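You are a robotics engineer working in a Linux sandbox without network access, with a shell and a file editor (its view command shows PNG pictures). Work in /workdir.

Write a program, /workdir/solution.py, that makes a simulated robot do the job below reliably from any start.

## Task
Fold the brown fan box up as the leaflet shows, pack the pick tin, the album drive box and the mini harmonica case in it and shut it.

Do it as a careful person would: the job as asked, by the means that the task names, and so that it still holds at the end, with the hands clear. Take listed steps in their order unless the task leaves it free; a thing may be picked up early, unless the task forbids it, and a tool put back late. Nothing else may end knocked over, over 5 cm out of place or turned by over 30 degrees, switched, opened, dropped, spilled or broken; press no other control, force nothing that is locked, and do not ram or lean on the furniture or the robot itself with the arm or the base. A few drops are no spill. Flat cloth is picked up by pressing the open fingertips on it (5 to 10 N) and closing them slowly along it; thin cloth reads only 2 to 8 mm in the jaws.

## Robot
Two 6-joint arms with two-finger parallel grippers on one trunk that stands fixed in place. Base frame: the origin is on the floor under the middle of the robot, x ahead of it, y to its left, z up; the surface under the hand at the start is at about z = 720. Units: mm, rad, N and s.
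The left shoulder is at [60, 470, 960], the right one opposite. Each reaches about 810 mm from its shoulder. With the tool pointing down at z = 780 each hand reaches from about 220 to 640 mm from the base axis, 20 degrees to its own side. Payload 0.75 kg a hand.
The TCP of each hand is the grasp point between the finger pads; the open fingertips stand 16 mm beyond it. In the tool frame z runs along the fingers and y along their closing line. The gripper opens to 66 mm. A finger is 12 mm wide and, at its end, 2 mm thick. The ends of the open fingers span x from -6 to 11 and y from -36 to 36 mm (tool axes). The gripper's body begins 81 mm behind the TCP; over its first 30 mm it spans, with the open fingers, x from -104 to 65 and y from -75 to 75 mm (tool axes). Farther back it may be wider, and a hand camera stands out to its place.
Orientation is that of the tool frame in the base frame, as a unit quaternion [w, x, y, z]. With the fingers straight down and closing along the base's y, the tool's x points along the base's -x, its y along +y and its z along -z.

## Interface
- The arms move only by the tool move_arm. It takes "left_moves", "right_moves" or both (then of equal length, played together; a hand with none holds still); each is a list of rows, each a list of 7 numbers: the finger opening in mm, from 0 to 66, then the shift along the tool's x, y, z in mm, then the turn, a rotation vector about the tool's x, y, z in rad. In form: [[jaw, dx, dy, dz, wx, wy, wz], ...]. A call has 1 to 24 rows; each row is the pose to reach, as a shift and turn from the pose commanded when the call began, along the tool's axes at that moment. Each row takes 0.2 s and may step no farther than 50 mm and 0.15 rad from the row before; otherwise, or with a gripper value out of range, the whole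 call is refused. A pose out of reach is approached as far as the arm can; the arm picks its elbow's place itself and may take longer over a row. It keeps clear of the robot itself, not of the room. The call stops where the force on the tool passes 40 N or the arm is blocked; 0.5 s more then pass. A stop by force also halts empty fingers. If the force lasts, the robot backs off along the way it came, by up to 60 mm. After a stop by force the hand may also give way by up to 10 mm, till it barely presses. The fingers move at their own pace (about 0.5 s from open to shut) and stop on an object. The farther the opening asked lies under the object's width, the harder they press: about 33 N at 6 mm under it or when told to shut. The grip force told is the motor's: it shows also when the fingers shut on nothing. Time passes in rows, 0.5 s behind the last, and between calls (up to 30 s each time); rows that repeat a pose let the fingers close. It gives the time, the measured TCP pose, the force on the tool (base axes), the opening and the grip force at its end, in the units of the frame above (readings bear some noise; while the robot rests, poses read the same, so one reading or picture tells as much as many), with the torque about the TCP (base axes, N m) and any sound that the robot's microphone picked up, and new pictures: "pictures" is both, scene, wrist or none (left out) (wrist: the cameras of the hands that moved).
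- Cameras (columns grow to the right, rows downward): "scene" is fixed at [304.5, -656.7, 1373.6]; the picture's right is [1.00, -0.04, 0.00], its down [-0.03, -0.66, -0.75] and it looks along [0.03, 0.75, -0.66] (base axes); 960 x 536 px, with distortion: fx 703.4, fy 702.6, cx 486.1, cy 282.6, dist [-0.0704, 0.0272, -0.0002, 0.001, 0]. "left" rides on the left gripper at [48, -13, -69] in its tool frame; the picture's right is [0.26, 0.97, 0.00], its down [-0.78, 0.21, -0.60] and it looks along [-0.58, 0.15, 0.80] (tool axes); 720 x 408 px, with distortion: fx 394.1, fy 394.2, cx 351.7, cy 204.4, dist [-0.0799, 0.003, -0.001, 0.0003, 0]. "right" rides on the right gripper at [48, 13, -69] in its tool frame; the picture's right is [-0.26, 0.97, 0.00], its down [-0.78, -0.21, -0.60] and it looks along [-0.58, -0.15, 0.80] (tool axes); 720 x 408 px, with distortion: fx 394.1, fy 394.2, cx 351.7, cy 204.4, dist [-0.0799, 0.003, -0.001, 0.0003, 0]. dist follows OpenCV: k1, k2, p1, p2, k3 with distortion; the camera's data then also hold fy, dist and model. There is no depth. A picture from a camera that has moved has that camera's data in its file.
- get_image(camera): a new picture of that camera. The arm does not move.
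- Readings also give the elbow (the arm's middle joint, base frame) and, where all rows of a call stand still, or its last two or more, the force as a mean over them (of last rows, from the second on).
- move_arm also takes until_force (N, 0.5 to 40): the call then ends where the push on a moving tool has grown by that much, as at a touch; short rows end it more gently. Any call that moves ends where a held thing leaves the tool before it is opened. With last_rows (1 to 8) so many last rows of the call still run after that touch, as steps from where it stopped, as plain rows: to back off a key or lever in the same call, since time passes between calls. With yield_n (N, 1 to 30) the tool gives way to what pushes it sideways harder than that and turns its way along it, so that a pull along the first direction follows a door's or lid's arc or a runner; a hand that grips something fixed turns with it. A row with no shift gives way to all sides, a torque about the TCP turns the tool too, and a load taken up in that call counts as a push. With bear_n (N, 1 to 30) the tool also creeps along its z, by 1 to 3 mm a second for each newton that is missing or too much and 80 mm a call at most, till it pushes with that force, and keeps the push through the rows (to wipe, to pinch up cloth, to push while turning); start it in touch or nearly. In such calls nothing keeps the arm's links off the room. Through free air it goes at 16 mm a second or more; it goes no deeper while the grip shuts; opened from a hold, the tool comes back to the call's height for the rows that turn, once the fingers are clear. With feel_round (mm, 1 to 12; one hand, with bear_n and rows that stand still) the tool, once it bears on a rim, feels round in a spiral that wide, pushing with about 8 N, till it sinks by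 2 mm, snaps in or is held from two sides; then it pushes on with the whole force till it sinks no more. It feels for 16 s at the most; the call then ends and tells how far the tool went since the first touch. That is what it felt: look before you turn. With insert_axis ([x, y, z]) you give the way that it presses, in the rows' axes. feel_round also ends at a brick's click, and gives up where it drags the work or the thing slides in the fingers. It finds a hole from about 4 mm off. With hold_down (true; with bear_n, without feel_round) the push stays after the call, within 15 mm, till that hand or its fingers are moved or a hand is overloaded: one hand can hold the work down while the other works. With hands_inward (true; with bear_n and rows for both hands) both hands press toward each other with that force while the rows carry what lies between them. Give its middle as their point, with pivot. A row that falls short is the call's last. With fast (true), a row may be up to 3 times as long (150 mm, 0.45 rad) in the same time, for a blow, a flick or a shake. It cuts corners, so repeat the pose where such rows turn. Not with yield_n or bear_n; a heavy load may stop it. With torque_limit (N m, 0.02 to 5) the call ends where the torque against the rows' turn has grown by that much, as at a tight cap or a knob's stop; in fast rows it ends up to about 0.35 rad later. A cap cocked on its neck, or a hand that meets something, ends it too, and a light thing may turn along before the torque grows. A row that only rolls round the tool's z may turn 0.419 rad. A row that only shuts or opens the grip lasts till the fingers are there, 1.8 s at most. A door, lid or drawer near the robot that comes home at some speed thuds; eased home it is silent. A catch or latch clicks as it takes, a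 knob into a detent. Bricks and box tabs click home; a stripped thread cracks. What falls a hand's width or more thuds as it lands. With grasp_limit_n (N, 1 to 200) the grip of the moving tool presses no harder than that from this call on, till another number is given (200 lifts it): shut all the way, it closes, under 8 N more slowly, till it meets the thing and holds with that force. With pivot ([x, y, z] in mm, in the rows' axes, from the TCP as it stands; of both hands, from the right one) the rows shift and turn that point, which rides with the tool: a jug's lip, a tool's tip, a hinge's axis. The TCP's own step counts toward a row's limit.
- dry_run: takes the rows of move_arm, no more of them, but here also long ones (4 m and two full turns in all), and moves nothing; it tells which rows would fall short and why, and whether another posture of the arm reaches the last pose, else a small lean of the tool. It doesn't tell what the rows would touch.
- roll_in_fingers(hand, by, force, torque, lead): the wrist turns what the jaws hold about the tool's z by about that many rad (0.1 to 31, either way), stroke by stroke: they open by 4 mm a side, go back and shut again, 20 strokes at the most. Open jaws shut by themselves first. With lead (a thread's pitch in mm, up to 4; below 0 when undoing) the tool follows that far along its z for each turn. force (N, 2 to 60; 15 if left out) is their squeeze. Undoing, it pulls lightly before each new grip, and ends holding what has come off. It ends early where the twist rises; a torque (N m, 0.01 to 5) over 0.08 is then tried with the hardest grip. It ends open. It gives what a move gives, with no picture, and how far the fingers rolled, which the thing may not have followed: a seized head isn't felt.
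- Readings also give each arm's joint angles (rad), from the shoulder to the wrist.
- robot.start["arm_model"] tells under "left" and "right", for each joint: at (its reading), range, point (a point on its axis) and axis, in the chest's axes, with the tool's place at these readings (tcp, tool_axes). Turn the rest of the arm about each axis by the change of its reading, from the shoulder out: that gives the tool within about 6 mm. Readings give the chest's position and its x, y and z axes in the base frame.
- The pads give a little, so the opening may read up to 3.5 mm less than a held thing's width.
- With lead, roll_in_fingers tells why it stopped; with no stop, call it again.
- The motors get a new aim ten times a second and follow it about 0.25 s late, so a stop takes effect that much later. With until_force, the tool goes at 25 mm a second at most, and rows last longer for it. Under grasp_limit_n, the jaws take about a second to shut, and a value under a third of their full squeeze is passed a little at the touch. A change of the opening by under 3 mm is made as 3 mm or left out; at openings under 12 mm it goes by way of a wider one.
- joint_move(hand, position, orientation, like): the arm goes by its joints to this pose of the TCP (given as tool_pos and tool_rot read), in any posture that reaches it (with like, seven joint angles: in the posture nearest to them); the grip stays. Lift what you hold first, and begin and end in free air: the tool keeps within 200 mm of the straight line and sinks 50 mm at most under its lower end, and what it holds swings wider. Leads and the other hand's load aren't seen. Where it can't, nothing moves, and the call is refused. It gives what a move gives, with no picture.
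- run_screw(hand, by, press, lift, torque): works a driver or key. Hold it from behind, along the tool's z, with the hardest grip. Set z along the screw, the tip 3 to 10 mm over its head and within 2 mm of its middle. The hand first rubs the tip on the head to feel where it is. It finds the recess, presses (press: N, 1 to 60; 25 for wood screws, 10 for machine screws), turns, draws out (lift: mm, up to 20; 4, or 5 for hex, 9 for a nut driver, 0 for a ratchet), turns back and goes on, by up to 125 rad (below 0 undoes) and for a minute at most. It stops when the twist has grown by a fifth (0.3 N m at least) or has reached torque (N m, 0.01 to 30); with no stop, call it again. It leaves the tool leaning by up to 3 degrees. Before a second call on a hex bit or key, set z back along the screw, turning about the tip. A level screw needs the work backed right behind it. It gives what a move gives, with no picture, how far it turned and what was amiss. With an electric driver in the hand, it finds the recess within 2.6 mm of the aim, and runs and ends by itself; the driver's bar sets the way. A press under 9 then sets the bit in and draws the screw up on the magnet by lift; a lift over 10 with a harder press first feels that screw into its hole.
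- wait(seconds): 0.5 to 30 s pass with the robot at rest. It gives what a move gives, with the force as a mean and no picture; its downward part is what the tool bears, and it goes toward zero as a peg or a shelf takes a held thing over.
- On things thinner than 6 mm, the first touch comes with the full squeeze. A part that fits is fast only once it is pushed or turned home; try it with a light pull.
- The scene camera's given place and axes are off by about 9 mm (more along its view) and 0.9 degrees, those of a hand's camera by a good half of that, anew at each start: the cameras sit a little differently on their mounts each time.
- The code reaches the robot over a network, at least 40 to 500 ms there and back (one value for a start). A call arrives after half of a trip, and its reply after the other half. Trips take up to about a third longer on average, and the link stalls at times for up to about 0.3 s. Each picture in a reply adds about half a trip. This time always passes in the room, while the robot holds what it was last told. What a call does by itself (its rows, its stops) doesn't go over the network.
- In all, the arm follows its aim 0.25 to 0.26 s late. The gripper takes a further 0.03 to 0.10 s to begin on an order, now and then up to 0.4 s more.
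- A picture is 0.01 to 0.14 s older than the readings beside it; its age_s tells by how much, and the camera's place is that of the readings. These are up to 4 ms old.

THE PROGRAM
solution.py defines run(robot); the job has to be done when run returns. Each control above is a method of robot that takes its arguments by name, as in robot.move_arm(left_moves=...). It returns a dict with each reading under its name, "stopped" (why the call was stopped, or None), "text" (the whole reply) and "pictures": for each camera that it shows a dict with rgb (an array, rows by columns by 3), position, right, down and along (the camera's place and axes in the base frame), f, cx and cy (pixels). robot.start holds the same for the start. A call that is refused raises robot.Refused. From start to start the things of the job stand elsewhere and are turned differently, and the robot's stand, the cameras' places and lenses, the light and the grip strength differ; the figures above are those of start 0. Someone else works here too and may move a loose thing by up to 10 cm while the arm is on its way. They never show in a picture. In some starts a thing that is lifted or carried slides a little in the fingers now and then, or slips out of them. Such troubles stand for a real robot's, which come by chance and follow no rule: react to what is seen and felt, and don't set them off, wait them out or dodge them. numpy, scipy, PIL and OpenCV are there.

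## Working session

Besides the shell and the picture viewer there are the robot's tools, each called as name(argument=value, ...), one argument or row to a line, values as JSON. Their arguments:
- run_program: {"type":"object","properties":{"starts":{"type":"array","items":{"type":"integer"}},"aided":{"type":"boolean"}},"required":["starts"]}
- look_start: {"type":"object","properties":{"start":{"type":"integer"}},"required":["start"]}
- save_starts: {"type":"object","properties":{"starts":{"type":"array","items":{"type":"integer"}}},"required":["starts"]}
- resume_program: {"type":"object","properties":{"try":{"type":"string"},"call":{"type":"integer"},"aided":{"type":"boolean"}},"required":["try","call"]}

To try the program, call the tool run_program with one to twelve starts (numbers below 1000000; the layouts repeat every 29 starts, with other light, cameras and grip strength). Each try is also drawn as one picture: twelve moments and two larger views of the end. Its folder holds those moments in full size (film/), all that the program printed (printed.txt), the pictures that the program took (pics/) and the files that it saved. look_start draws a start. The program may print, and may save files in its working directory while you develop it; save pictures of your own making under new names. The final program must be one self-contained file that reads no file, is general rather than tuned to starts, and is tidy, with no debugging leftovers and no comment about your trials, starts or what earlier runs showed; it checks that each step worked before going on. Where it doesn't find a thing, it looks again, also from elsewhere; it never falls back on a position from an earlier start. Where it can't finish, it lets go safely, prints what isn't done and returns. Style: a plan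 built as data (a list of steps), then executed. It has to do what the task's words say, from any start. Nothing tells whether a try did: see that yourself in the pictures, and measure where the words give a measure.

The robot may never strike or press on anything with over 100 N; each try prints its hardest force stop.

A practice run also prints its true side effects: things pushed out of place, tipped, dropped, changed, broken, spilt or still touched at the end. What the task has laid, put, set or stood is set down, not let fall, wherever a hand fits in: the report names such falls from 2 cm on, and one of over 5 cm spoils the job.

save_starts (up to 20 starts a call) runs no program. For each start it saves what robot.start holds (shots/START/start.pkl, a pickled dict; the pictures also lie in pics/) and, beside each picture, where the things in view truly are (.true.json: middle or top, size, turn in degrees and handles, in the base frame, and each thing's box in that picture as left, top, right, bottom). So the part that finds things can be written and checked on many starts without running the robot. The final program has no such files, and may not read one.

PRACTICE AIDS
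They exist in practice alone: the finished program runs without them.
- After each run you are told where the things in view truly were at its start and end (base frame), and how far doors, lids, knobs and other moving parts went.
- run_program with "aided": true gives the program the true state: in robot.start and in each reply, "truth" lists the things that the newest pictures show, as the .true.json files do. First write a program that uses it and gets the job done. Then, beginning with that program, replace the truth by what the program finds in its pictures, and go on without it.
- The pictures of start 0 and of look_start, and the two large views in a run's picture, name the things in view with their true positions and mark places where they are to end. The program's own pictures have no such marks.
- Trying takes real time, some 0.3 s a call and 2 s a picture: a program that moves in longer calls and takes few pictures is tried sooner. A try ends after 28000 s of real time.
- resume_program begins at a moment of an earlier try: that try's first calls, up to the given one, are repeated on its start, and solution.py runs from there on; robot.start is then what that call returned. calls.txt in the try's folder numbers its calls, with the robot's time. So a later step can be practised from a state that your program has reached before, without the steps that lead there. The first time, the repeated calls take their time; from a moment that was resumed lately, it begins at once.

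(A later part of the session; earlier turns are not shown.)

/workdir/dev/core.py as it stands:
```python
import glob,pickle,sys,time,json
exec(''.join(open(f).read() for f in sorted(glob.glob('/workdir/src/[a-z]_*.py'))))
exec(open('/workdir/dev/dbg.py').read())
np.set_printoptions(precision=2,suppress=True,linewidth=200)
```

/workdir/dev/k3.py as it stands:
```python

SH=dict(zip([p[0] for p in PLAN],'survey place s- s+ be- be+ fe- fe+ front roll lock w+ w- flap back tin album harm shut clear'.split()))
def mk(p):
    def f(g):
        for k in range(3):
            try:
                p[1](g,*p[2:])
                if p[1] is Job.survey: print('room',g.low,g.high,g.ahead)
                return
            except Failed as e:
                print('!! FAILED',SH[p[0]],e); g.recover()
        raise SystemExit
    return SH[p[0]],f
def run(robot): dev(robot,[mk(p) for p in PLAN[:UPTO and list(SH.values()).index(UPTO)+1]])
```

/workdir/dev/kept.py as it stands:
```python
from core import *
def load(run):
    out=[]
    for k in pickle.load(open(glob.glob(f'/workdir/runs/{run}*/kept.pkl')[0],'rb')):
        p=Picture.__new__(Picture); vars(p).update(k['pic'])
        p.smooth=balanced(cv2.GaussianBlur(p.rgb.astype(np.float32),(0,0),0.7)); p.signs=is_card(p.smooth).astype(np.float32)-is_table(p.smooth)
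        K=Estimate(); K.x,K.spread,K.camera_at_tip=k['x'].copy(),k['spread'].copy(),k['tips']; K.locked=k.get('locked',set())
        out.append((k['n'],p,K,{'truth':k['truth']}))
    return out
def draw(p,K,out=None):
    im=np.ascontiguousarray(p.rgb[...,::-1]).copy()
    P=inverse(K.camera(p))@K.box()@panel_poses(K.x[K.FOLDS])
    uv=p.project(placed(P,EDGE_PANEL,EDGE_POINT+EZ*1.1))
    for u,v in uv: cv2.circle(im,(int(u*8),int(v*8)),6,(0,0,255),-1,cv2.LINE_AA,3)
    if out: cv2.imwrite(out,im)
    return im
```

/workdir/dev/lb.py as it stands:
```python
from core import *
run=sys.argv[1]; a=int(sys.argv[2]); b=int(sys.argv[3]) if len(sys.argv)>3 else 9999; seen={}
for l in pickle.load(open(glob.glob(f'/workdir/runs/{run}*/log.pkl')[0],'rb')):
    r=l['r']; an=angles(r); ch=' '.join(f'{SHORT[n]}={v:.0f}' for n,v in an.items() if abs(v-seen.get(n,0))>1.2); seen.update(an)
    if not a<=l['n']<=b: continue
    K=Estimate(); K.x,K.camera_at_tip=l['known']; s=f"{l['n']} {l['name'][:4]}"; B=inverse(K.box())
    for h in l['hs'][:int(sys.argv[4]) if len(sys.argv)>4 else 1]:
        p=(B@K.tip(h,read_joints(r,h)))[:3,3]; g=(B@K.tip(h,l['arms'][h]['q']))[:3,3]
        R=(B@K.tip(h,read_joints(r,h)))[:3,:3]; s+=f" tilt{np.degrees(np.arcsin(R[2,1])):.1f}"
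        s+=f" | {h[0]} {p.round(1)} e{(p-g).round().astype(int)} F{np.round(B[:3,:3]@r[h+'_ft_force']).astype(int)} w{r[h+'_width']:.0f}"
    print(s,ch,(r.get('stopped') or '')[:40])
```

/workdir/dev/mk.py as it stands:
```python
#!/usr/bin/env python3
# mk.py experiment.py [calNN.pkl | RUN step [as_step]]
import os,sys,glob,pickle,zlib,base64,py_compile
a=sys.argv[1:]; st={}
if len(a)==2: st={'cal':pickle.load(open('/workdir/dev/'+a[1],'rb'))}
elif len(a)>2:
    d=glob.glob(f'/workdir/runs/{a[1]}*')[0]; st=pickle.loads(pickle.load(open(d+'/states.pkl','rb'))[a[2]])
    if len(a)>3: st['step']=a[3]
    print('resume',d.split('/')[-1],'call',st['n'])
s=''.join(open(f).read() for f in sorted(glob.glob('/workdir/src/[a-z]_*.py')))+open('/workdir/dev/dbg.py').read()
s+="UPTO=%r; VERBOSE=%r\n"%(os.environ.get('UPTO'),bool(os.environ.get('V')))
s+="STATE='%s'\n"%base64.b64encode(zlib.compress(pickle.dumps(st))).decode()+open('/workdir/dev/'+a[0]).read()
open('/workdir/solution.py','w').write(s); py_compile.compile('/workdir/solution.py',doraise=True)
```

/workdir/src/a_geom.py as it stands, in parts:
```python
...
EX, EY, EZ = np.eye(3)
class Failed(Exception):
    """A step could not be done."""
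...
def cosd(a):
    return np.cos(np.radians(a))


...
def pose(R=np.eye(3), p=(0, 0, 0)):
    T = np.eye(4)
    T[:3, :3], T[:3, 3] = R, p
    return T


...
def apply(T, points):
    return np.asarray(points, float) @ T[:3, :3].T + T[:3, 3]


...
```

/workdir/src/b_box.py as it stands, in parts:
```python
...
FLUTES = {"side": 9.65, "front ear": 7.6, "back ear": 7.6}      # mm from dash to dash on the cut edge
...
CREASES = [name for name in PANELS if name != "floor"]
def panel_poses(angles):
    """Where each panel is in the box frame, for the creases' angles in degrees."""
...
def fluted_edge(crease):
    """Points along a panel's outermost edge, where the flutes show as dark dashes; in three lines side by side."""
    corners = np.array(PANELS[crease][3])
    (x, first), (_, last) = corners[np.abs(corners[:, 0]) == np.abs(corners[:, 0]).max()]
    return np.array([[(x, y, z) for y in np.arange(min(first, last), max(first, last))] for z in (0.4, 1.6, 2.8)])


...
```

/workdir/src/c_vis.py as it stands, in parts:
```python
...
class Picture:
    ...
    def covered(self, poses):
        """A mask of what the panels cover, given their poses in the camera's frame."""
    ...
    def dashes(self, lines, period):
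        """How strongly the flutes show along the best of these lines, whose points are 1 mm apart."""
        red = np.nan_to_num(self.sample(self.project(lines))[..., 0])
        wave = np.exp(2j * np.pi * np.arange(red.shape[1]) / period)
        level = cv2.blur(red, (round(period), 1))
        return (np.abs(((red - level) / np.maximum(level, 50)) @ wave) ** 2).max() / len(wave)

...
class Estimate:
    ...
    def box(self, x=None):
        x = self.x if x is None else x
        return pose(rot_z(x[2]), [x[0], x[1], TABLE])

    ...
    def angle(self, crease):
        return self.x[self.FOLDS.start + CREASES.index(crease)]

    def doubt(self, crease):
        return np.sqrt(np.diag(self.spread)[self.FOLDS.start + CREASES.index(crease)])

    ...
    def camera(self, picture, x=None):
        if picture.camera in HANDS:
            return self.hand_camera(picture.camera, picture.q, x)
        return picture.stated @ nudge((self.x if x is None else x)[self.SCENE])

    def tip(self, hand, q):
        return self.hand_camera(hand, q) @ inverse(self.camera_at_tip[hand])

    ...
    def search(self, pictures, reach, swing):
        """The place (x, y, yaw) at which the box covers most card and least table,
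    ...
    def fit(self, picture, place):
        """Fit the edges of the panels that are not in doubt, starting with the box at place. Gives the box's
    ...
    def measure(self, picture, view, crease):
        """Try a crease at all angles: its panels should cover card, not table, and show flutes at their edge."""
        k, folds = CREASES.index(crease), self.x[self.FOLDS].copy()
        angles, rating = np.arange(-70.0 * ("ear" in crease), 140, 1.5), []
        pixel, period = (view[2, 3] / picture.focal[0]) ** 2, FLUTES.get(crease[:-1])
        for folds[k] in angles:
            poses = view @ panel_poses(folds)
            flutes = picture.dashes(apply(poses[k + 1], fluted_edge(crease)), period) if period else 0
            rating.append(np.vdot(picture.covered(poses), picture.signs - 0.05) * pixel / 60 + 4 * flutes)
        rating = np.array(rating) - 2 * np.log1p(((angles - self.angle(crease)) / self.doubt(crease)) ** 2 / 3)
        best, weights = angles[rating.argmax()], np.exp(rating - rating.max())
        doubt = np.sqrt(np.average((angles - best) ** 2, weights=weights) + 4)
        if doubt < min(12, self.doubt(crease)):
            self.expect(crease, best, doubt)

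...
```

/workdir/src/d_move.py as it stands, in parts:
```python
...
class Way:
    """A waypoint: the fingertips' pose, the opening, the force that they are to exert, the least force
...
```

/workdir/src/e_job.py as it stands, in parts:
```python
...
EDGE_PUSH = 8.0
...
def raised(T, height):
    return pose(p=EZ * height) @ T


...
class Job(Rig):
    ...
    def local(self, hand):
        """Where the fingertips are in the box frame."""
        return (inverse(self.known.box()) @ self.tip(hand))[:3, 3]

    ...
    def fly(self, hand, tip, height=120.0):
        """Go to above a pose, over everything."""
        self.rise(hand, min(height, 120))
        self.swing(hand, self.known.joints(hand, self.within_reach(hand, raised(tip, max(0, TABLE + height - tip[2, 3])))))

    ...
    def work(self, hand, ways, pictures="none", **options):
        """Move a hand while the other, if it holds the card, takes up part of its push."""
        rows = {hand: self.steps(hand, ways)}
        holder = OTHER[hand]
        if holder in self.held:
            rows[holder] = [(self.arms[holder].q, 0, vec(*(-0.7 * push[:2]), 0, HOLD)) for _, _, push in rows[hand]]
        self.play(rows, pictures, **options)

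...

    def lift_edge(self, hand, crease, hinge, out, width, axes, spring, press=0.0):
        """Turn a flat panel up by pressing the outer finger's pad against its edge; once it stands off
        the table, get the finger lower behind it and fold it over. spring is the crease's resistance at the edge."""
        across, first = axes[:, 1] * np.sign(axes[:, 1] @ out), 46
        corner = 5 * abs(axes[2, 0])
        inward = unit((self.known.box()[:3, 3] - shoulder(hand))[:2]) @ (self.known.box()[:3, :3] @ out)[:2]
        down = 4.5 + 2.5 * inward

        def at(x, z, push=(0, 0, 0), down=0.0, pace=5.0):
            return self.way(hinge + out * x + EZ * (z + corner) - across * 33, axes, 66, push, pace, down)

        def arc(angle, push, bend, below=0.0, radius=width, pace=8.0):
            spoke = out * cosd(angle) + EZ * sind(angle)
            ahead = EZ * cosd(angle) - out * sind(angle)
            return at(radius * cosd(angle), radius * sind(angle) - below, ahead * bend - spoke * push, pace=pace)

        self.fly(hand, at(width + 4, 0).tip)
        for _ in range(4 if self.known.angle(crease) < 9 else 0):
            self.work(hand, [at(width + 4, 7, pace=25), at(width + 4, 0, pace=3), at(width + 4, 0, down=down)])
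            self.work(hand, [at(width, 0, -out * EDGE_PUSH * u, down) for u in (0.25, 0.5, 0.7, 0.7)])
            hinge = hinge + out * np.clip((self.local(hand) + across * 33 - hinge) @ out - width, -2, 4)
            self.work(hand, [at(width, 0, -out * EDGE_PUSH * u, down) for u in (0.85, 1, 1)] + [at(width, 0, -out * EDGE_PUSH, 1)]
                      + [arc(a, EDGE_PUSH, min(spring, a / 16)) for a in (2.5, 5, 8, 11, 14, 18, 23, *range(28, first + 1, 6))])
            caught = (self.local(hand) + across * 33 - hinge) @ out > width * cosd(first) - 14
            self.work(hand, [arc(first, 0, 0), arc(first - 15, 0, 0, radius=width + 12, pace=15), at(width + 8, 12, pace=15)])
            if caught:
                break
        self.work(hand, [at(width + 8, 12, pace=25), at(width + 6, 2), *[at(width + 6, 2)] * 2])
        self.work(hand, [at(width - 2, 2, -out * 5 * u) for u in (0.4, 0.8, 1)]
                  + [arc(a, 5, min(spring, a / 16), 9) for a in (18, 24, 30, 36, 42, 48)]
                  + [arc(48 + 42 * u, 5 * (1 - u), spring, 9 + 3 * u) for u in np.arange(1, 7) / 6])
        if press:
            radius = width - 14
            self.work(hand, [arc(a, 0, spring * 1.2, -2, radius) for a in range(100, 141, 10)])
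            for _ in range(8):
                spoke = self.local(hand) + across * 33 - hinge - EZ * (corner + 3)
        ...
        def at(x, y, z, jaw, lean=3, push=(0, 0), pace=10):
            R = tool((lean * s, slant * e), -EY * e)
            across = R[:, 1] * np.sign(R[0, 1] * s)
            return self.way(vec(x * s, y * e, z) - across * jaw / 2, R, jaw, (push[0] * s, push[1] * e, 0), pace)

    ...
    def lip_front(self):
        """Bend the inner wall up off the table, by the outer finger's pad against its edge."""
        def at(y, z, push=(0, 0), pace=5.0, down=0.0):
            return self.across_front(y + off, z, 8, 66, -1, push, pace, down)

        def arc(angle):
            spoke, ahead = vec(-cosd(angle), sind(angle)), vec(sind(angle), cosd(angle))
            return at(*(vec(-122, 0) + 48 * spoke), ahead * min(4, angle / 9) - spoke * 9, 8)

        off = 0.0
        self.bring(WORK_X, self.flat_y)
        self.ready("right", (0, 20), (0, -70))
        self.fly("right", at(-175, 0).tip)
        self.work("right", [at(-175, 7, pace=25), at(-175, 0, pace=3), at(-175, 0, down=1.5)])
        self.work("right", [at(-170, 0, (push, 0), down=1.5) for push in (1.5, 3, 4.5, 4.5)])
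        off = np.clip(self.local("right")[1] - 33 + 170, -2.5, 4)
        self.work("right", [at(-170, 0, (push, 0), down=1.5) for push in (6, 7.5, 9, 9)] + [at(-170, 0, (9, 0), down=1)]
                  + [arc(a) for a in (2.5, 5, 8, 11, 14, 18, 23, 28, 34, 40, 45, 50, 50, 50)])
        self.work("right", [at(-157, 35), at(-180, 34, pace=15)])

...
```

```bash
cd /workdir && cat runs/069_start28/full.txt; ls runs/069_start28/pics; cd dev; python lb.py 069_start28 0 200; cat ../runs/069_start28/calls.txt | tail -15
```

```text
== s- @ 69
   see l180/0/2   off[0.  2.6] 0.2
76 l [-107   12    4] e[-2  0 -1] F[-4  7 12] w66 |  
77 l [-106   13    4] e[-5  1 -1] F[-15   4  17] w66 |  
78 l [-102   13    4] e[-1  1  0] F[-19   4  16] w66 |  
79 l [-102   14    4] e[-1  2 -1] F[-19   3  13] w66 |  
80 l [-102   12    5] e[ 0  0 -1] F[-10  -1   0] w66 |  
81 l [-102   14    5] e[ 0  2 -4] F[-11  -5  -6] w66 |  
!! gave up

088_left.json
088_left.png
088_scene.json
088_scene.png
094_left.json
094_left.png
096_left.json
096_left.png
096_right.json
096_right.png
098_left.json
098_left.png
098_right.json
098_right.png
099_left.json
099_left.png
099_right.json
099_right.png
100_left.json
100_left.png
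100_right.json
100_right.png
101_left.json
101_left.png
101_right.json
101_right.png
102_left.json
102_left.png
102_right.json
102_right.png
70 join tilt-1.1 | l [-52.2 280.1 320.4] e[0 0 2] F[ 7 -1  2] w66  
71 join tilt-0.0 | r [ -2.1 -34.  120.8] e[-2  1  1] F[-5 -8  2] w0  
72 move tilt-0.2 | r [ -2.8 -35.2   4. ] e[-3  0  0] F[ 3  6 15] w0  
73 join tilt0.1 | l [ 16.5  61.2 168.2] e[ 0  0 -1] F[-6  4  0] w66  
74 move tilt0.3 | l [ 16.7  60.9 166.8] e[ 0  0 -2] F[-4  3  0] w66  
75 join tilt-5.0 | l [-106.3   11.8  120.7] e[-1  0  1] F[ 5 -6 -4] w66  
76 move tilt-4.8 | l [-107.1   11.7    4.1] e[-2  0 -1] F[-4  7 12] w66  
77 move tilt-4.7 | l [-106.1   12.6    3.8] e[-5  1 -1] F[-15   4  17] w66  
78 move tilt-5.1 | l [-102.3   12.9    4.4] e[-1  1  0] F[-19   4  16] w66  
79 move tilt-4.9 | l [-102.2   13.8    4. ] e[-1  2 -1] F[-19   3  13] w66  
80 move tilt-5.9 | l [-101.9   11.9    5.3] e[ 0  0 -1] F[-10  -1   0] w66  
81 move tilt-5.7 | l [-101.5   13.6    4.7] e[ 0  2 -4] F[-11  -5  -6] w66  
67 110.3 s move_arm
68 112.1 s joint_move
69 113.7 s move_arm
70 115.9 s joint_move
71 118.2 s joint_move
72 120.7 s move_arm
73 122.7 s joint_move
74 123.5 s move_arm
75 124.9 s joint_move
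76 127.3 s move_arm
77 128.7 s move_arm
78 130.0 s move_arm
79 130.8 s move_arm
80 131.7 s move_arm
81 132.5 s move_arm
```

```bash
cd /workdir && rm -f /tmp/m.png; python - <<'E'
import cv2,numpy as np
ims=[]
for n in ('096','098','099','100','101','102'):
    im=cv2.imread(f'runs/069_start28/pics/{n}_left.png')
    cv2.putText(im,n,(5,18),0,0.55,(0,255,255),2)
    ims.append(im)
cv2.imwrite('/tmp/m.png',np.vstack([np.hstack(ims[i:i+2]) for i in range(0,6,2)]))
E
```

```text
(no output)
```

View /tmp/m.png

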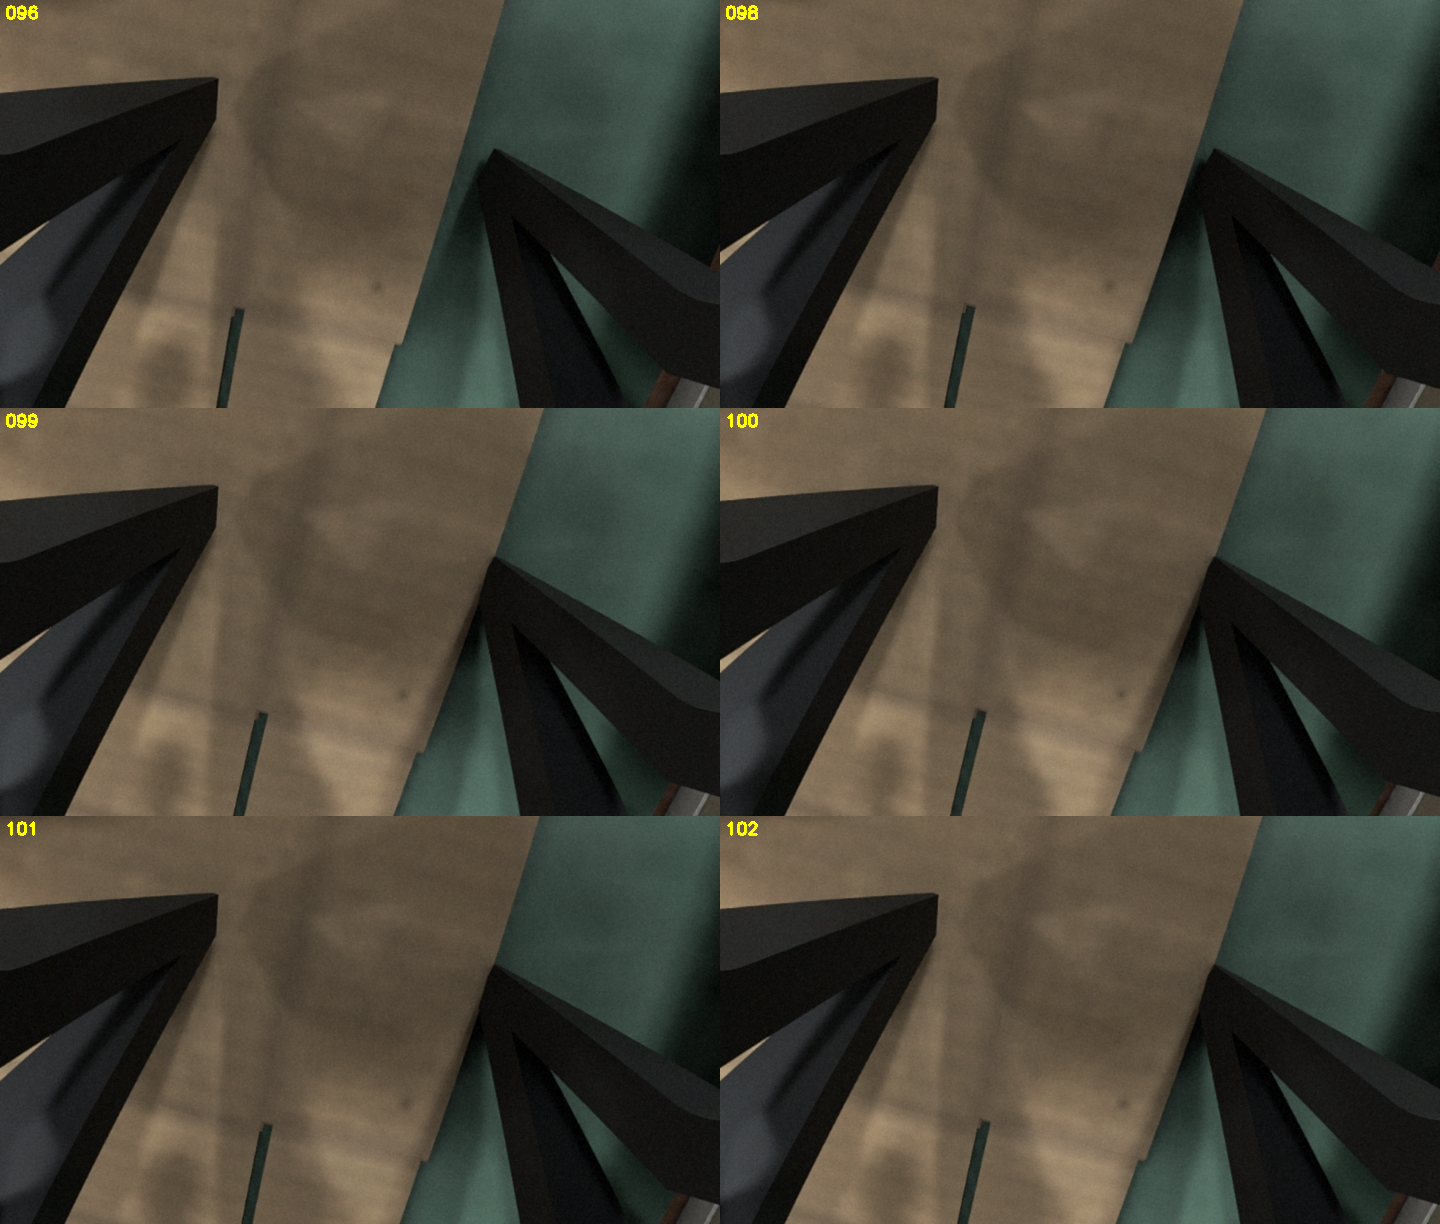

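```bash
cd /workdir/dev; python lb.py 068_start28 74 100; echo; grep -n "==" ../runs/068_start2/full.txt | head -30; grep -n "==" ../runs/068_start25/full.txt ../runs/068_start5/full.txt | grep "w"
```

```text
74 move tilt0.3 | l [ 16.7  61.6 167.2] e[ 0  1 -2] F[-5  4  1] w66  
75 join tilt-4.7 | l [-106.3   11.5  121.3] e[-1 -1  1] F[ 4 -5 -2] w66  
76 move tilt-4.9 | l [-106.6   12.1    3.7] e[-1  0 -1] F[-1  7 14] w66  
77 move tilt-4.7 | l [-104.4   12.6    3.8] e[-3  1 -1] F[-16   7  19] w66  
78 move tilt-7.4 | l [-60.4  25.4  41.6] e[29 13  2] F[-1 -1 -5] w66  
79 move tilt-4.7 | l [-111.5   13.1   15. ] e[ 1  1 -2] F[2 0 2] w66  
80 move tilt-4.6 | l [-109.8   12.9    3.5] e[-1  1 -1] F[-2  5 13] w66  
81 move tilt-4.7 | l [-106.3   13.3    4.1] e[-2  1 -1] F[-13   5  16] w66  
82 move tilt-7.2 | l [-63.3  24.1  42.2] e[28 12  3] F[ 0 -1 -4] w66  
83 move tilt-4.9 | l [-114.    12.8   15. ] e[ 0  1 -2] F[2 0 1] w66  
84 move tilt-4.8 | l [-110.2   12.2    4. ] e[ 0  0 -1] F[-1  1  5] w66  
85 move tilt-4.5 | l [-108.8   12.8    4.1] e[-2  1 -1] F[-13   2  14] w66  
86 move tilt-7.3 | l [-65.5  25.5  41.1] e[29 14  2] F[ 0 -1 -5] w66  
87 move tilt-4.8 | l [-117.3   13.8   15.8] e[-1  2 -1] F[ 1 -1  1] w66  
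88 move tilt-4.8 | l [-112.7   12.2    4.3] e[0 0 0] F[-1  3  7] w66  
89 move tilt-4.6 | l [-112.1   13.3    3.5] e[-3  1 -1] F[-13   3  15] w66  
90 move tilt-7.3 | l [-68.7  24.6  41.8] e[29 13  3] F[ 0 -1 -4] w66  
91 move tilt-4.8 | l [-121.2   13.6   14.8] e[-1  2 -2] F[1 0 1] w66  
92 move tilt-4.8 | l [-118.6   12.3    5.9] e[-1  0 -1] F[-2  2  4] w66  
93 move tilt-6.1 | l [-51.2  17.9  42.4] e[13  6  2] F[-5  4  1] w66  
94 move tilt-5.4 | l [-29.8  19.2  26.5] e[ 8  7 -2] F[-4  3  4] w66  
95 move tilt-4.9 | l [-24.   27.2  11.5] e[ 9 15 -9] F[-4  4  4] w66  
96 move tilt-4.6 | l [-27.2  25.4   6.4] e[  6  13 -10] F[-5  5  7] w66  
97 move tilt-6.4 | l [-14.6  31.5  25.6] e[24 19 -3] F[ 5 -4 -5] w66  
98 move tilt-4.8 | l [-29.6  26.8   6.3] e[  6  15 -10] F[-3  5  8] w66  
99 move tilt-6.4 | l [-15.7  32.8  25.3] e[24 21 -3] F[ 4 -4 -6] w66  
100 move tilt-4.7 | l [-32.3  26.4   6.7] e[ 5 14 -9] F[-3  3  5] w66  

1:== survey @ 0
14:== place @ 27
28:== s- @ 90
41:== s+ @ 115
53:== be- @ 135
60:== be+ @ 156
65:== fe- @ 163
73:== fe+ @ 185
81:== front @ 207
91:== roll @ 231
105:== lock @ 258
108:== w+ @ 263
119:== w- @ 301
130:== flap @ 321
144:== back @ 337
151:== tin @ 355
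159:== album @ 379
166:== harm @ 393
174:== shut @ 406
187:== clear @ 427
188:== end @ 431
../runs/068_start25/full.txt:113:== w+ @ 277
../runs/068_start25/full.txt:125:== w- @ 315
../runs/068_start5/full.txt:105:== w+ @ 248
../runs/068_start5/full.txt:121:== w- @ 298
```

```bash
cd /workdir && python - <<'E'
p='src/e_job.py'; s=open(p).read()
old=s[s.index("        self.fly(hand, at(width + 4, 0).tip)\n"):s.index("        self.work(hand, [at(width + 8, 12, pace=25), at(width + 6, 2)")]
new='''        def catch():
            self.work(hand, [at(width, 0, -out * EDGE_PUSH, 1)] * 2
                      + [arc(a, EDGE_PUSH, min(spring, a / 16)) for a in (2.5, 5, 8, 11, 14, 18, 23, *range(28, first + 1, 6))])
            caught = (self.local(hand) + across * 33 - hinge) @ out > width * cosd(first) - 14
            self.work(hand, [arc(first, 0, 0), arc(first - 15, 0, 0, radius=width + 12, pace=15), at(width + 8, 12, pace=15)])
            return caught

        self.fly(hand, at(width + 4, 0).tip)
        if self.known.angle(crease) < 9:
            seen = hinge
            for _ in range(3):
                hinge = seen
                hinge = seen + out * self.meet_edge(hand, at(width, 0).tip, out, EDGE_PUSH, 4.5 + 2.5 * inward)
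                if catch():
                    break
            else:
                raise Failed(f"the finger slips off the edge of the {crease}")
'''
s=s.replace(old,new)
s=s.replace("        down = 4.5 + 2.5 * inward\n","")
s=s.replace('''    def lift_edge(self,''','''    def meet_edge(self, hand, tip, out, push, down):
        """Set the outer finger on the table beside an edge and slide it up to it; tip is the pose at which
        it should touch. Gives how much farther out than that it does."""
        out = self.known.box()[:3, :3] @ out
        beside = pose(p=out * 4) @ tip
        self.work(hand, [Way(raised(beside, 7), 66), Way(beside, pace=3), Way(beside, press=down)])
        self.work(hand, [Way(tip, push=-out * push * u, press=max(down * v, 1))
                         for u, v in ((0.3, 1), (0.6, 1), (0.8, 1), (1, 1), (1, 0.7), (1, 0.4), (1, 0), (1, 0))])
        return np.clip((self.tip(hand) - tip)[:3, 3] @ out, -2.5, 2)

    def lift_edge(self,''')
old=s[s.index('        self.work("right", [at(-175, 7, pace=25)'):s.index('                  + [arc(a) for a in (2.5, 5, 8, 11')]
new='''        off = -self.meet_edge("right", at(-170, 0).tip, -EY, 9, 1.5)
        self.work("right", [at(-170, 0, (9, 0), down=1)] * 2
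'''
s=s.replace(old,new)
open(p,'w').write(s)
E
V=1 UPTO=s+ python dev/mk.py k3.py 068_start28 s-
```

```text
resume 068_start28 call 69
```

resume_program(
  try="068_start28",
  call=69,
  aided=true,
)

```text
start 28: the program ran to its end; ended at 192 s after 45 calls; force stops 0; side effects: fan box is still touched; picture: runs/070_start28/film.png
truly, at the start (base frame, mm): brown fan box middle [463.0, 245.0, 722.0], turned -14.0 degrees; pick tin middle [518.0, -114.0, 732.0], turned 100.0 degrees; brown fan box inside top [464.0, 246.0, 723.0], turned -14.0 degrees; album drive box middle [446.0, -133.0, 733.0], turned 105.0 degrees; mini harmonica case middle [378.0, -150.0, 734.0], turned 109.0 degrees; brown fan box left front ear middle [333.0, 179.0, 722.0], turned to -0.0 degrees (shut 90.0, open 0.0); brown fan box front wall middle [441.0, 154.0, 722.0], turned to -0.0 degrees (shut 90.0, open 0.0); brown fan box left side middle [356.0, 271.0, 722.0], turned to -0.0 degrees (shut 90.0, open 0.0); brown fan box wall top middle [434.0, 128.0, 722.0], turned to 0.0 degrees (shut 90.0, open 0.0); brown fan box inner wall middle [428.0, 101.0, 722.0], turned to 0.0 degrees (shut 90.0, open 0.0); merchandise tray middle [448.0, -132.0, 725.0], turned 104.0 degrees; brown fan box left back ear middle [378.0, 361.0, 721.0], turned to 0.0 degrees (shut 90.0, open 0.0); brown fan box back wall middle [485.0, 335.0, 721.0], turned to 0.0 degrees (shut 90.0, open 0.0); brown fan box right front ear middle [548.0, 126.0, 722.0], turned to -0.0 degrees (shut 90.0, open 0.0); brown fan box right side middle [571.0, 218.0, 722.0], turned to -0.0 degrees (shut 90.0, open 0.0); folded tour t-shirt middle [431.0, -341.0, 772.0], turned -90.0 degrees
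truly, at the end (base frame, mm): brown fan box middle [396.0, 126.0, 721.0], turned -3.0 degrees; pick tin middle [518.0, -114.0, 732.0], turned 100.0 degrees; brown fan box inside top [396.0, 128.0, 723.0], turned -3.0 degrees; album drive box middle [446.0, -133.0, 733.0], turned 105.0 degrees; mini harmonica case middle [378.0, -150.0, 734.0], turned 109.0 degrees; brown fan box front wall middle [391.0, 33.0, 722.0], turned to 0.1 degrees (shut 90.0, open 0.0); brown fan box wall top middle [390.0, 5.0, 722.0], turned to -0.1 degrees (shut 90.0, open 0.0); brown fan box left side middle [311.0, 130.0, 746.0], turned to 93.9 degrees (shut 90.0, open 0.0); brown fan box right side middle [480.0, 122.0, 746.0], turned to 94.4 degrees (shut 90.0, open 0.0); brown fan box inner wall middle [389.0, -22.0, 722.0], turned to 0.1 degrees (shut 90.0, open 0.0); brown fan box left front ear middle [287.0, 44.0, 747.0], turned to -41.8 degrees (shut 90.0, open 0.0); brown fan box right front ear middle [496.0, 34.0, 747.0], turned to -43.1 degrees (shut 90.0, open 0.0); brown fan box back wall middle [401.0, 219.0, 721.0], turned to 0.0 degrees (shut 90.0, open 0.0); brown fan box left back ear middle [298.0, 217.0, 747.0], turned to -41.9 degrees (shut 90.0, open 0.0); brown fan box right back ear middle [503.0, 206.0, 747.0], turned to -43.2 degrees (shut 90.0, open 0.0); brown fan box lid middle [405.0, 307.0, 721.0], turned to -0.0 degrees (shut 90.0, open 0.0)
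truly, parts that move: brown fan box left front ear turns from 90 (shut) to 0 (open) degrees: -0 at the start, -75.9 to 0.2 on the way, -41.8 at the end; brown fan box front wall turns from 90 (shut) to 0 (open) degrees: -0 at the start, -0 to 0.3 on the way, 0.1 at the end; brown fan box left side turns from 90 (shut) to 0 (open) degrees: -0 at the start, -0 to 160.1 on the way, 93.9 at the end; brown fan box wall top turns from 90 (shut) to 0 (open) degrees: 0 at the start, -0.1 to 0 on the way, -0.1 at the end; brown fan box inner wall turns from 90 (shut) to 0 (open) degrees: 0 at the start, 0 to 0.1 on the way, 0.1 at the end; brown fan box left back ear turns from 90 (shut) to 0 (open) degrees: 0 at the start, -75.8 to 0.2 on the way, -41.9 at the end; brown fan box back wall turns from 90 (shut) to 0 (open) degrees: 0 at the start, 0 to 0.1 on the way, 0 at the end; brown fan box right front ear turns from 90 (shut) to 0 (open) degrees: -0 at the start, -78 to -0 on the way, -43.1 at the end
== s- @ 69
   see l184/0/1   off[0.3 2.1] 0.1
78 l [-85  20  36] e[ 3  8 -4] F[-14   4   1] w66 | s-=41 box[ 3 -5] -4 
79 l [-110   13   15] e[ 0  1 -2] F[1 0 2] w66 | s-=15 box[ 3 -5] -4 
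81 l [-49  13  41] e[6 1 0] F[-9  3  3] w66 | s-=92 box[ 3 -5] -4 
82 l [-25  13  29] e[3 1 1] F[-7  3  9] w66 | s-=136 fe-=-2 be-=-2 box[ 3 -5] -5 
83 l [-21  14  24] e[ 4  2 -1] F[-11   3  18] w66 | s-=145 fe-=-23 be-=-23 box[ 3 -5] -5 
84 l [-18  13  21] e[4 1 1] F[-8  3 18] w66 | s-=152 be-=-48 fe-=-48 box[ 3 -5] -5 
85 l [-16  13  18] e[5 1 1] F[-6  1 17] w66 | s-=160 be-=-73 fe-=-73 box[ 3 -5] -5 
86 l [-16  12  18] e[6 0 1] F[-2 -1 15] w66 | be-=-75 fe-=-75 box[ 3 -5] -5 
87 l [-16  13  18] e[6 1 1] F[ 2 -3 15] w66 | fe-=-76 box[ 3 -5] -5 
88 l [-16  13  17] e[7 1 1] F[ 3 -5 13] w66 | be-=-76 box[ 3 -5] -5 
91 l [-82  13  61] e[0 1 0] F[ 5 -5 -4] w66 | s-=94 be-=-42 fe-=-42 box[ 3 -4] -5 
   see l143/0/6   off[-1.9  2. ] 0.1
== s+ @ 94
98 l [84 18 43] e[-4  6  1] F[17  0  2] w66 | s+=49 box[-1 -2] 2 
99 l [109  11  19] e[-1 -1  0] F[-10   4   3] w66 | s+=20 box[-1 -2] 2 
101 l [49 12 42] e[-6  0 -1] F[13 -4 -5] w66 | s+=99 box[-2 -2] 2 
102 l [26 12 33] e[-2  0  3] F[10 -2  1] w66 | s+=135 box[-1 -2] 2 
103 l [22 12 29] e[-3  0  0] F[14 -2 11] w66 | s+=144 be+=-20 fe+=-20 box[-1 -2] 2 
104 l [20 11 26] e[-3 -1  1] F[10 -2 15] w66 | s+=149 be+=-36 fe+=-36 box[-2 -2] 3 
105 l [17 11 21] e[-4 -1 -1] F[ 9 -2 13] w66 | s+=160 be+=-73 fe+=-73 box[-2 -2] 3 
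106 l [17 11 20] e[-3 -1  1] F[ 6 -1 19] w66 | be+=-77 fe+=-77 box[-2 -2] 3 
107 l [17 11 20] e[-4 -1  0] F[ 4  1 18] w66 | s+=161 box[-2 -2] 3 
111 l [82 12 65] e[0 0 1] F[-9  3  2] w66 | s+=94 be+=-43 fe+=-43 box[-2 -2] 3 
   see l173/0/2   off[1.6 2. ] -0.0
== end @ 114
s-=94 fe-=-42 be-=-42 s+=94 be+=-43 fe+=-43
```

```bash
cd /workdir/dev; sed -n '/== s-/,/== be-/p' ../runs/068_start28/full.txt | grep -v "^[0-9]* l" | head -20;  sed -n '/== w-/,/== flap/p' ../runs/068_start25/full.txt | head -20; sed -n '/== w-/,/== flap/p' ../runs/068_start5/full.txt | head -20; python - <<'E'
from kept import *
for run in ('068_start28','068_start25','068_start5'):
    print(run,[(n,p.camera[0]) for n,p,K,r in load(run)])
E
```

```text
== s- @ 69
   see l179/0/2   off[0.3 2.7] 0.3
   see l130/15/5   off[1.2 2. ] 0.5 fe-=-40±20(0) s-=93±25(0) be-=-7±8(0)
   see l178/2/0   off[1.1 2.2] 0.3 fe-=-40±20(0) s-=93±25(0) be-=-8±7(0)
== s+ @ 108
   see l154/6/9   off[2.3 2.6] 0.4 fe-=-40±20(0) s-=93±25(0) be-=-8±7(0)
== be- @ 140
== w- @ 315
   see l75/0/23   off[-1.2 -4. ] 0.2 w-=100±25(0)
   see l87/0/0   off[-2.8 -3.9] 0.0 w-=100±25(0)
== flap @ 349
== w- @ 298
303 r [  1 -67  26] e[ 1 -2 -1] F[1 0 6] w9 | top=83 back=-2 box[2 2] 0 tilt 2 
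305 r [  1 -65  26] e[ 1  0 -1] F[ 2  3 -2] w30 | back=-0 
   see l295/0/3   off[-1.8 -2.6] 0.1
   see l110/0/1   off[-0.9 -1.3] 0.3
   see l73/0/22   off[ 3.8 -1.4] 0.5 w-=100±25(1)
   see l98/0/1   off[ 1.2 -1.6] 0.1 w-=100±25(1)
== flap @ 348
068_start28 [(12, 's'), (12, 'r'), (12, 'r'), (12, 'l'), (12, 'l'), (14, 'l'), (16, 'l'), (18, 'l'), (21, 'l'), (23, 'l'), (25, 'l'), (35, 'l'), (38, 'r'), (40, 'r'), (43, 'r'), (45, 'r'), (59, 'l'), (59, 's'), (69, 'l'), (69, 's'), (74, 'l'), (106, 'l'), (108, 'l'), (140, 'l'), (149, 'l'), (154, 'l'), (161, 'l'), (168, 'l'), (173, 'l'), (180, 'l'), (187, 'l'), (192, 'l'), (199, 'l'), (206, 'l')]
068_start25 [(12, 's'), (12, 'r'), (12, 'r'), (12, 'l'), (12, 'l'), (14, 'l'), (16, 'l'), (18, 'l'), (21, 'l'), (23, 'l'), (25, 'l'), (31, 'r'), (33, 'r'), (35, 'r'), (50, 'l'), (50, 's'), (60, 'l'), (60, 's'), (72, 'l'), (72, 'l'), (75, 'r'), (77, 'r'), (79, 'r'), (82, 'r'), (84, 'r'), (86, 'r'), (100, 'l'), (100, 's'), (110, 'l'), (110, 's'), (117, 'l'), (122, 'l'), (142, 'l'), (151, 'l'), (156, 'l'), (176, 'l'), (183, 'l'), (190, 'l'), (199, 'l'), (203, 'r'), (212, 'r'), (221, 'l'), (225, 'r'), (234, 'r'), (245, 'r'), (254, 'l'), (258, 'r'), (272, 'r'), (277, 'r'), (288, 'l'), (293, 'l'), (313, 'l'), (315, 'l'), (347, 'l'), (349, 'l'), (359, 'l'), (359, 'l'), (361, 'l'), (361, 'l'), (361, 's'), (363, 'l'), (363, 'l'), (365, 'l'), (365, 's'), (383, 'r'), (391, 'r'), (393, 'r'), (406, 'r'), (408, 'r'), (419, 'r'), (421, 'r'), (432, 'r'), (446, 'r'), (452, 'r'), (452, 'r'), (454, 'r'), (454, 'r'), (454, 's'), (462, 'r'), (462, 'r'), (464, 'r'), (464, 'r'), (464, 's'), (467, 'l'), (467, 'l'), (467, 's'), (473, 'r'), (473, 'r'), (475, 'r'), (475, 'r'), (475, 's'), (478, 'l'), (478, 's'), (488, 'l'), (488, 'l'), (490, 'l'), (490, 's'), (499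, 'r'), (499, 'r'), (501, 'r'), (501, 'r'), (501, 's'), (504, 'l'), (504, 's'), (513, 'r'), (513, 'r'), (515, 'r'), (515, 'r'), (515, 's'), (518, 'l'), (518, 's'), (527, 'r'), (527, 'r'), (529, 'r'), (529, 'r'), (529, 's'), (532, 'l'), (532, 's'), (538, 'r'), (538, 'r'), (540, 'r'), (540, 'r'), (540, 's'), (543, 'l'), (543, 's')]
068_start5 [(12, 's'), (12, 'r'), (12, 'r'), (12, 'l'), (12, 'l'), (14, 'l'), (16, 'l'), (19, 'l'), (21, 'l'), (23, 'l'), (33, 'l'), (36, 'r'), (38, 'r'), (41, 'r'), (43, 'r'), (57, 'l'), (57, 's'), (67, 'l'), (67, 's'), (77, 'l'), (77, 's'), (87, 'l'), (87, 's'), (92, 'l'), (112, 'l'), (132, 'l'), (141, 'l'), (146, 'l'), (153, 'l'), (160, 'l'), (166, 'r'), (175, 'r'), (184, 'l'), (188, 'r'), (197, 'r'), (206, 'l'), (210, 'r'), (221, 'r'), (230, 'l'), (234, 'r'), (248, 'r'), (259, 'l'), (264, 'l'), (296, 'l'), (298, 'l'), (309, 'l'), (314, 'l'), (346, 'l'), (348, 'l'), (358, 'l'), (358, 'l'), (360, 'l'), (360, 's'), (378, 'r'), (387, 'l'), (390, 'r'), (402, 'r'), (404, 'r'), (419, 'r'), (421, 'r'), (432, 'r'), (446, 'r'), (452, 'r'), (452, 'r'), (454, 'r'), (454, 's'), (462, 'r'), (475, 'r'), (483, 'r'), (496, 'r')]
```

```bash
cd /workdir/dev; cat > m1.py <<'E'
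from kept import *
def ratings(self, picture, view, crease):
        k, folds = CREASES.index(crease), self.x[self.FOLDS].copy()
        angles, rating = np.arange(-70.0 * ("ear" in crease), 140, 7.5), []
        pixel, period = (view[2, 3] / picture.focal[0]) ** 2, FLUTES.get(crease[:-1])
        for folds[k] in angles:
            poses = view @ panel_poses(folds)
            flutes = picture.dashes(apply(poses[k + 1], fluted_edge(crease)), period) if period else 0
            rating.append((np.vdot(picture.covered(poses), picture.signs - 0.05) * pixel / 60 , 4 * flutes))
        rating=np.array(rating); rating[:,0]-=rating[:,0].max()
        print(crease,' '.join(f'{a:.0f}:{r:.0f}+{f:.0f}' for a,(r,f) in zip(angles,rating)))
ims=[]
for spec in sys.argv[1:]:
    run,n,crease=spec.split(',')
    for m,p,K,r in load(run):
        if m==int(n) and p.camera!='scene':
            view=K.fit(p,K.search([p],30,0)); print(spec,K.note,angles(r).get(crease))
            if view is not None: ratings(K,p,view,crease)
            ims.append(draw(p,K)); break
ims+=ims[:1]*(len(ims)%2)
cv2.imwrite('/tmp/m.png',np.vstack([np.hstack(ims[i:i+2]) for i in range(0,len(ims),2)]))
E
rm -f /tmp/m.png; python m1.py 068_start28,106,side- 068_start25,347,wing- 068_start25,313,wing+ 068_start5,348,wing-
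```

```text
068_start28,106,side- l130/15/5 0.1
side- -0:0+0 8:-5+0 15:-9+1 22:-12+0 30:-14+0 38:-15+0 45:-14+0 52:-11+0 60:-6+0 68:-8+1 75:-16+0 82:-25+1 90:-35+1 98:-46+0 105:-57+0 112:-69+0 120:-69+0 128:-66+0 135:-64+0
068_start25,347,wing- l75/0/23 0.3
wing- -0:0+0 8:-2+0 15:-3+0 22:-5+0 30:-5+0 38:-5+0 45:-5+0 52:-4+0 60:-3+0 68:-1+0 75:-3+0 82:-6+0 90:-9+0 98:-13+0 105:-17+0 112:-21+0 120:-23+0 128:-23+0 135:-23+0
068_start25,313,wing+ l100/0/2 102.7
wing+ -0:-3+0 8:-3+0 15:-3+0 22:-3+0 30:-3+0 38:-3+0 45:-3+0 52:-2+0 60:-2+0 68:-2+0 75:-2+0 82:-1+0 90:-1+0 98:-0+0 105:0+0 112:-0+0 120:-0+0 128:-0+0 135:-0+0
068_start5,348,wing- l98/0/1 0.6
wing- -0:0+0 8:-2+0 15:-4+0 22:-5+0 30:-6+0 38:-5+0 45:-4+0 52:-2+0 60:-2+0 68:-4+0 75:-9+0 82:-14+0 90:-19+0 98:-26+0 105:-32+0 112:-38+0 120:-38+0 128:-38+0 135:-38+0
```

View /tmp/m.png

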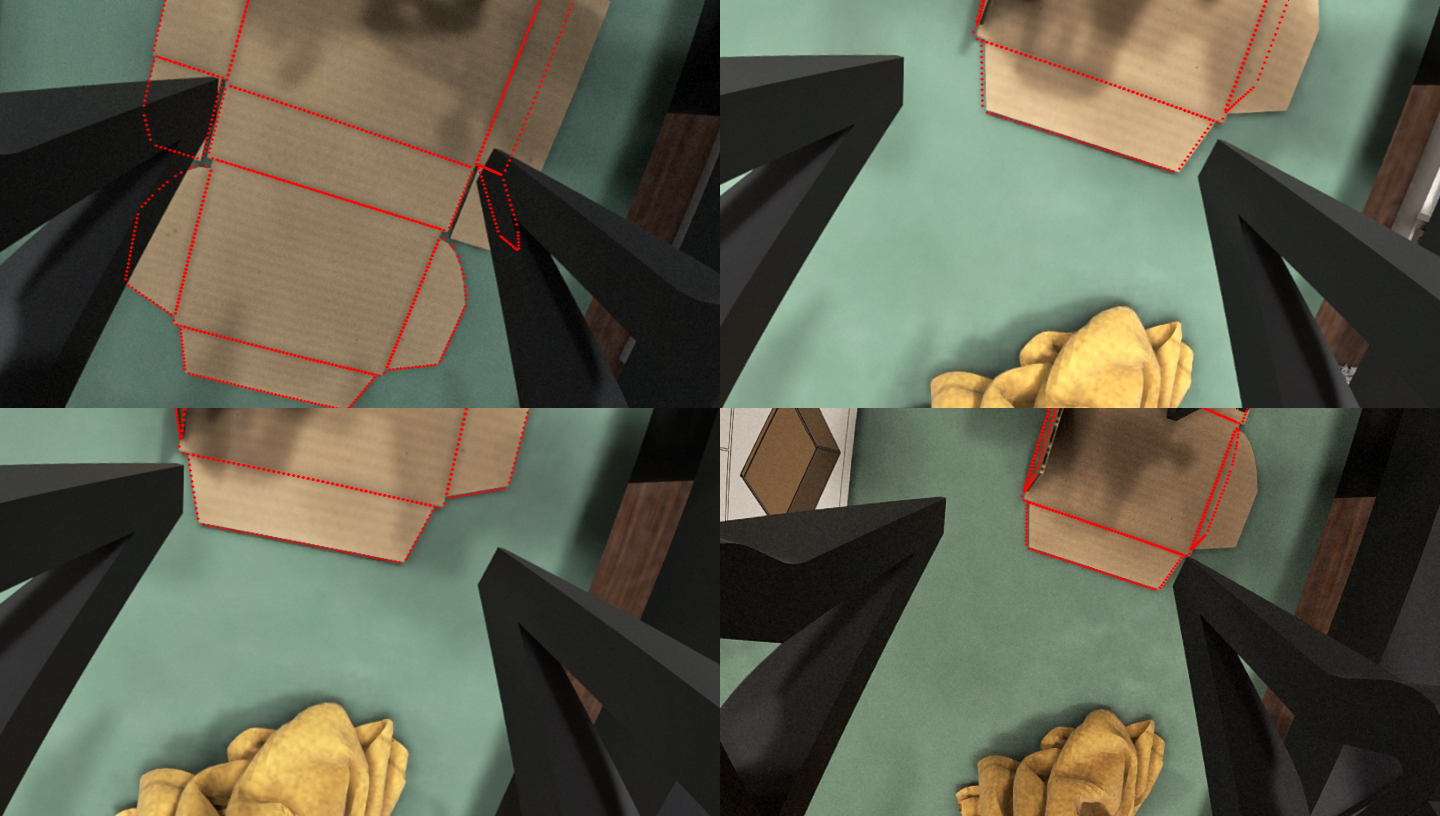

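```bash
cd /workdir && python - <<'E'
p='src/c_vis.py'; s=open(p).read()
s=s.replace("""        if doubt < min(12, self.doubt(crease)):
""","""        if doubt < min(12, self.doubt(crease)) or np.interp(self.angle(crease), angles, weights) < 0.02:
""")
open(p,'w').write(s)
p='src/e_job.py'; s=open(p).read()
old=s[s.index("        def catch():\n"):s.index("        self.work(hand, [at(width + 8, 12, pace=25), at(width + 6, 2)")]
new='''        seen, edge = hinge, at(width, 0).tip
        self.fly(hand, at(width + 4, 0).tip)
        for _ in range(3 if self.known.angle(crease) < 9 or self.known.doubt(crease) > 12 else 0):
            hinge = seen + out * self.meet_edge(hand, edge, out, EDGE_PUSH, 4.5 + 2.5 * inward)
            self.work(hand, [at(width, 0, -out * EDGE_PUSH, 1)] * 2
                      + [arc(a, EDGE_PUSH, min(spring, a / 16)) for a in (2.5, 5, 8, 11, 14, 18, 23, *range(28, first + 1, 6))])
            caught = (self.local(hand) + across * 33 - hinge) @ out > width * cosd(first) - 14
            self.work(hand, [arc(first, 0, 0), arc(first - 15, 0, 0, radius=width + 12, pace=15), at(width + 8, 12, pace=15)])
            if caught:
                break
'''
s=s.replace(old,new)
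open(p,'w').write(s)
E
sed -n '1,/== s-/p' runs/068_start13/full.txt | cut -c1-230; sed -n '/== place/,/== s-/p' runs/068_start25/full.txt | cut -c1-230
```

```text
== survey @ 0
   see s353/11/3   off[9.9 9.3] -0.7
   see r80/0/1   off[8.1 8.7] -0.6
   see r121/0/3   off[0.7 2.3] 0.0
   see l194/2/5   off[2.4 7.3] -0.1
   see l297/2/2   off[2.4 7.4] -0.0
   see l79/1/4   off[4.3 6.8] -0.1
   see l135/1/10   off[5.4 4. ] -0.1
   see l93/1/9   off[4.  5.5] 0.0
   see l136/0/8   off[3.6 2.2] -0.1
   see l107/0/5   off[2.9 2.6] -0.1
   see l67/0/1   off[2.8 2.3] -0.1
room -48.0 471.0 603.0
== place @ 27
   see r145/9/6   off[ 1.3 -0.4] 0.1
   see r160/1/4   off[1. 0.] 0.1
   see l142/12/13   off[ 0.4 -0. ] 0.3
   see s279/2/1   off[0.7 0.3] 0.1
55 r [ 572 -165  322] e[0 0 2] F[0 6 1] w0 | top=-4 box[-21   2] -12 tilt 1 
   see l140/6/9   off[-0.9  2. ] 0.2
   see s310/3/9   off[-0.8 -0.1] 0.2
60 r [109  -2  80] e[-1 -2  0] F[ 7 -4  2] w0 | inner=-4 box[1 0] -0 tilt 1 
62 l [-148  137    1] e[ 2  3 -2] F[-1 -2  4] w0 r [135  96   1] e[  0 -24  -3] F[-6  8  0] w0 |  box[14 -2] 19 stopped in row 16 (right hand): the force on the tool passed its limit at 40 N (the readings are from after the stop);
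!! FAILED place the arm was stopped: stopped in row 16 (right hand): the force on the tool passed its limit at 40 N (the readings are from after the stop); the commanded pose is now the measured one
69 l [ 14  29 226] e[-1  0 -2] F[1 1 4] w0 | top=-0 box[15 -2] 19 
   see l34/87/5 NO 
   see l134/9/2   off[-1.2  3. ] 0.2
72 r [ 50 -20 107] e[-2 -1  1] F[  8 -11   1] w0 | inner=-0 
   see r69/21/2   off[-1.3  1.6] 0.1
   see r199/0/3   off[-1.2  1.5] 0.2
   see r180/11/1   off[-1.1  1.7] 0.2
86 l [-109  187    1] e[ 7 13 -2] F[-3 -3  6] w0 r [136  35   3] e[-21 -51  -3] F[-1  2  0] w0 |  stopped in row 8 (right hand): the force on the tool passed its limit at 40 N (the readings are from after the stop); the commanded 
!! FAILED place the arm was stopped: stopped in row 8 (right hand): the force on the tool passed its limit at 40 N (the readings are from after the stop); the commanded pose is now the measured one
   see l133/15/4   off[-1.5  4.2] 0.5
   see r71/15/3   off[-0.9  3. ] 0.2
   see r191/0/1   off[-0.8  2.8] 0.2
   see r176/12/1   off[-1.1  3. ] 0.2
110 l [-109  184    2] e[ 3 10 -1] F[-3 -3  5] w0 r [139  43   3] e[-22 -43  -2] F[0 3 0] w0 |  stopped in row 9 (right hand): the force on the tool passed its limit at 40 N (the readings are from after the stop); the commanded po
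!! FAILED place the arm was stopped: stopped in row 9 (right hand): the force on the tool passed its limit at 40 N (the readings are from after the stop); the commanded pose is now the measured one
   see l132/9/3   off[-0.6  4.3] 0.4
!! gave up
top=-0 inner=-0
== place @ 27
   see r156/0/1   off[5.6 4.4] -0.5
   see r189/0/2   off[5.9 4.1] -0.6
   see r110/1/2   off[6.4 4.5] -0.6
   see l195/6/7   off[ 8.8 -3.6] -0.5
   see s239/0/2   off[ 8.2 -3.3] -0.5
   see l186/4/8   off[ 1.8 -4.7] -0.1
   see s261/0/8   off[ 1.5 -7.1] -0.3
64 l [-168   85    3] e[ 2 29 -1] F[-4 -1  2] w0 r [189  22   0] e[  2 -33  -3] F[-2 11  0] w0 |  box[32 -1] 37 stopped in row 14 (right hand): the force on the tool passed its limit at 40 N (the readings are from after the stop);
!! FAILED place the arm was stopped: stopped in row 14 (right hand): the force on the tool passed its limit at 40 N (the readings are from after the stop); the commanded pose is now the measured one
   see l22/146/2 NO 
   see l210/0/0   off[-4.8 -7.7] -0.5
   see r75/2/1   off[-4.4 -7.4] -0.5
   see r139/1/6   off[-3.7 -5.4] -0.2
   see r112/1/1   off[-3.5 -5.3] -0.2
   see r185/0/4   off[-4.1 -5.7] -0.2
   see r134/0/2   off[-4.2 -4.8] -0.2
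   see r85/0/1   off[-4.1 -5.1] -0.2
   see l229/0/1   off[-5.1 -3.5] -0.2
   see s282/5/2   off[-3.8 -4.5] -0.1
   see l238/0/0   off[-4.7 -3.1] -0.2
   see s271/9/2   off[-3.9 -4.1] -0.2
== s- @ 110
```

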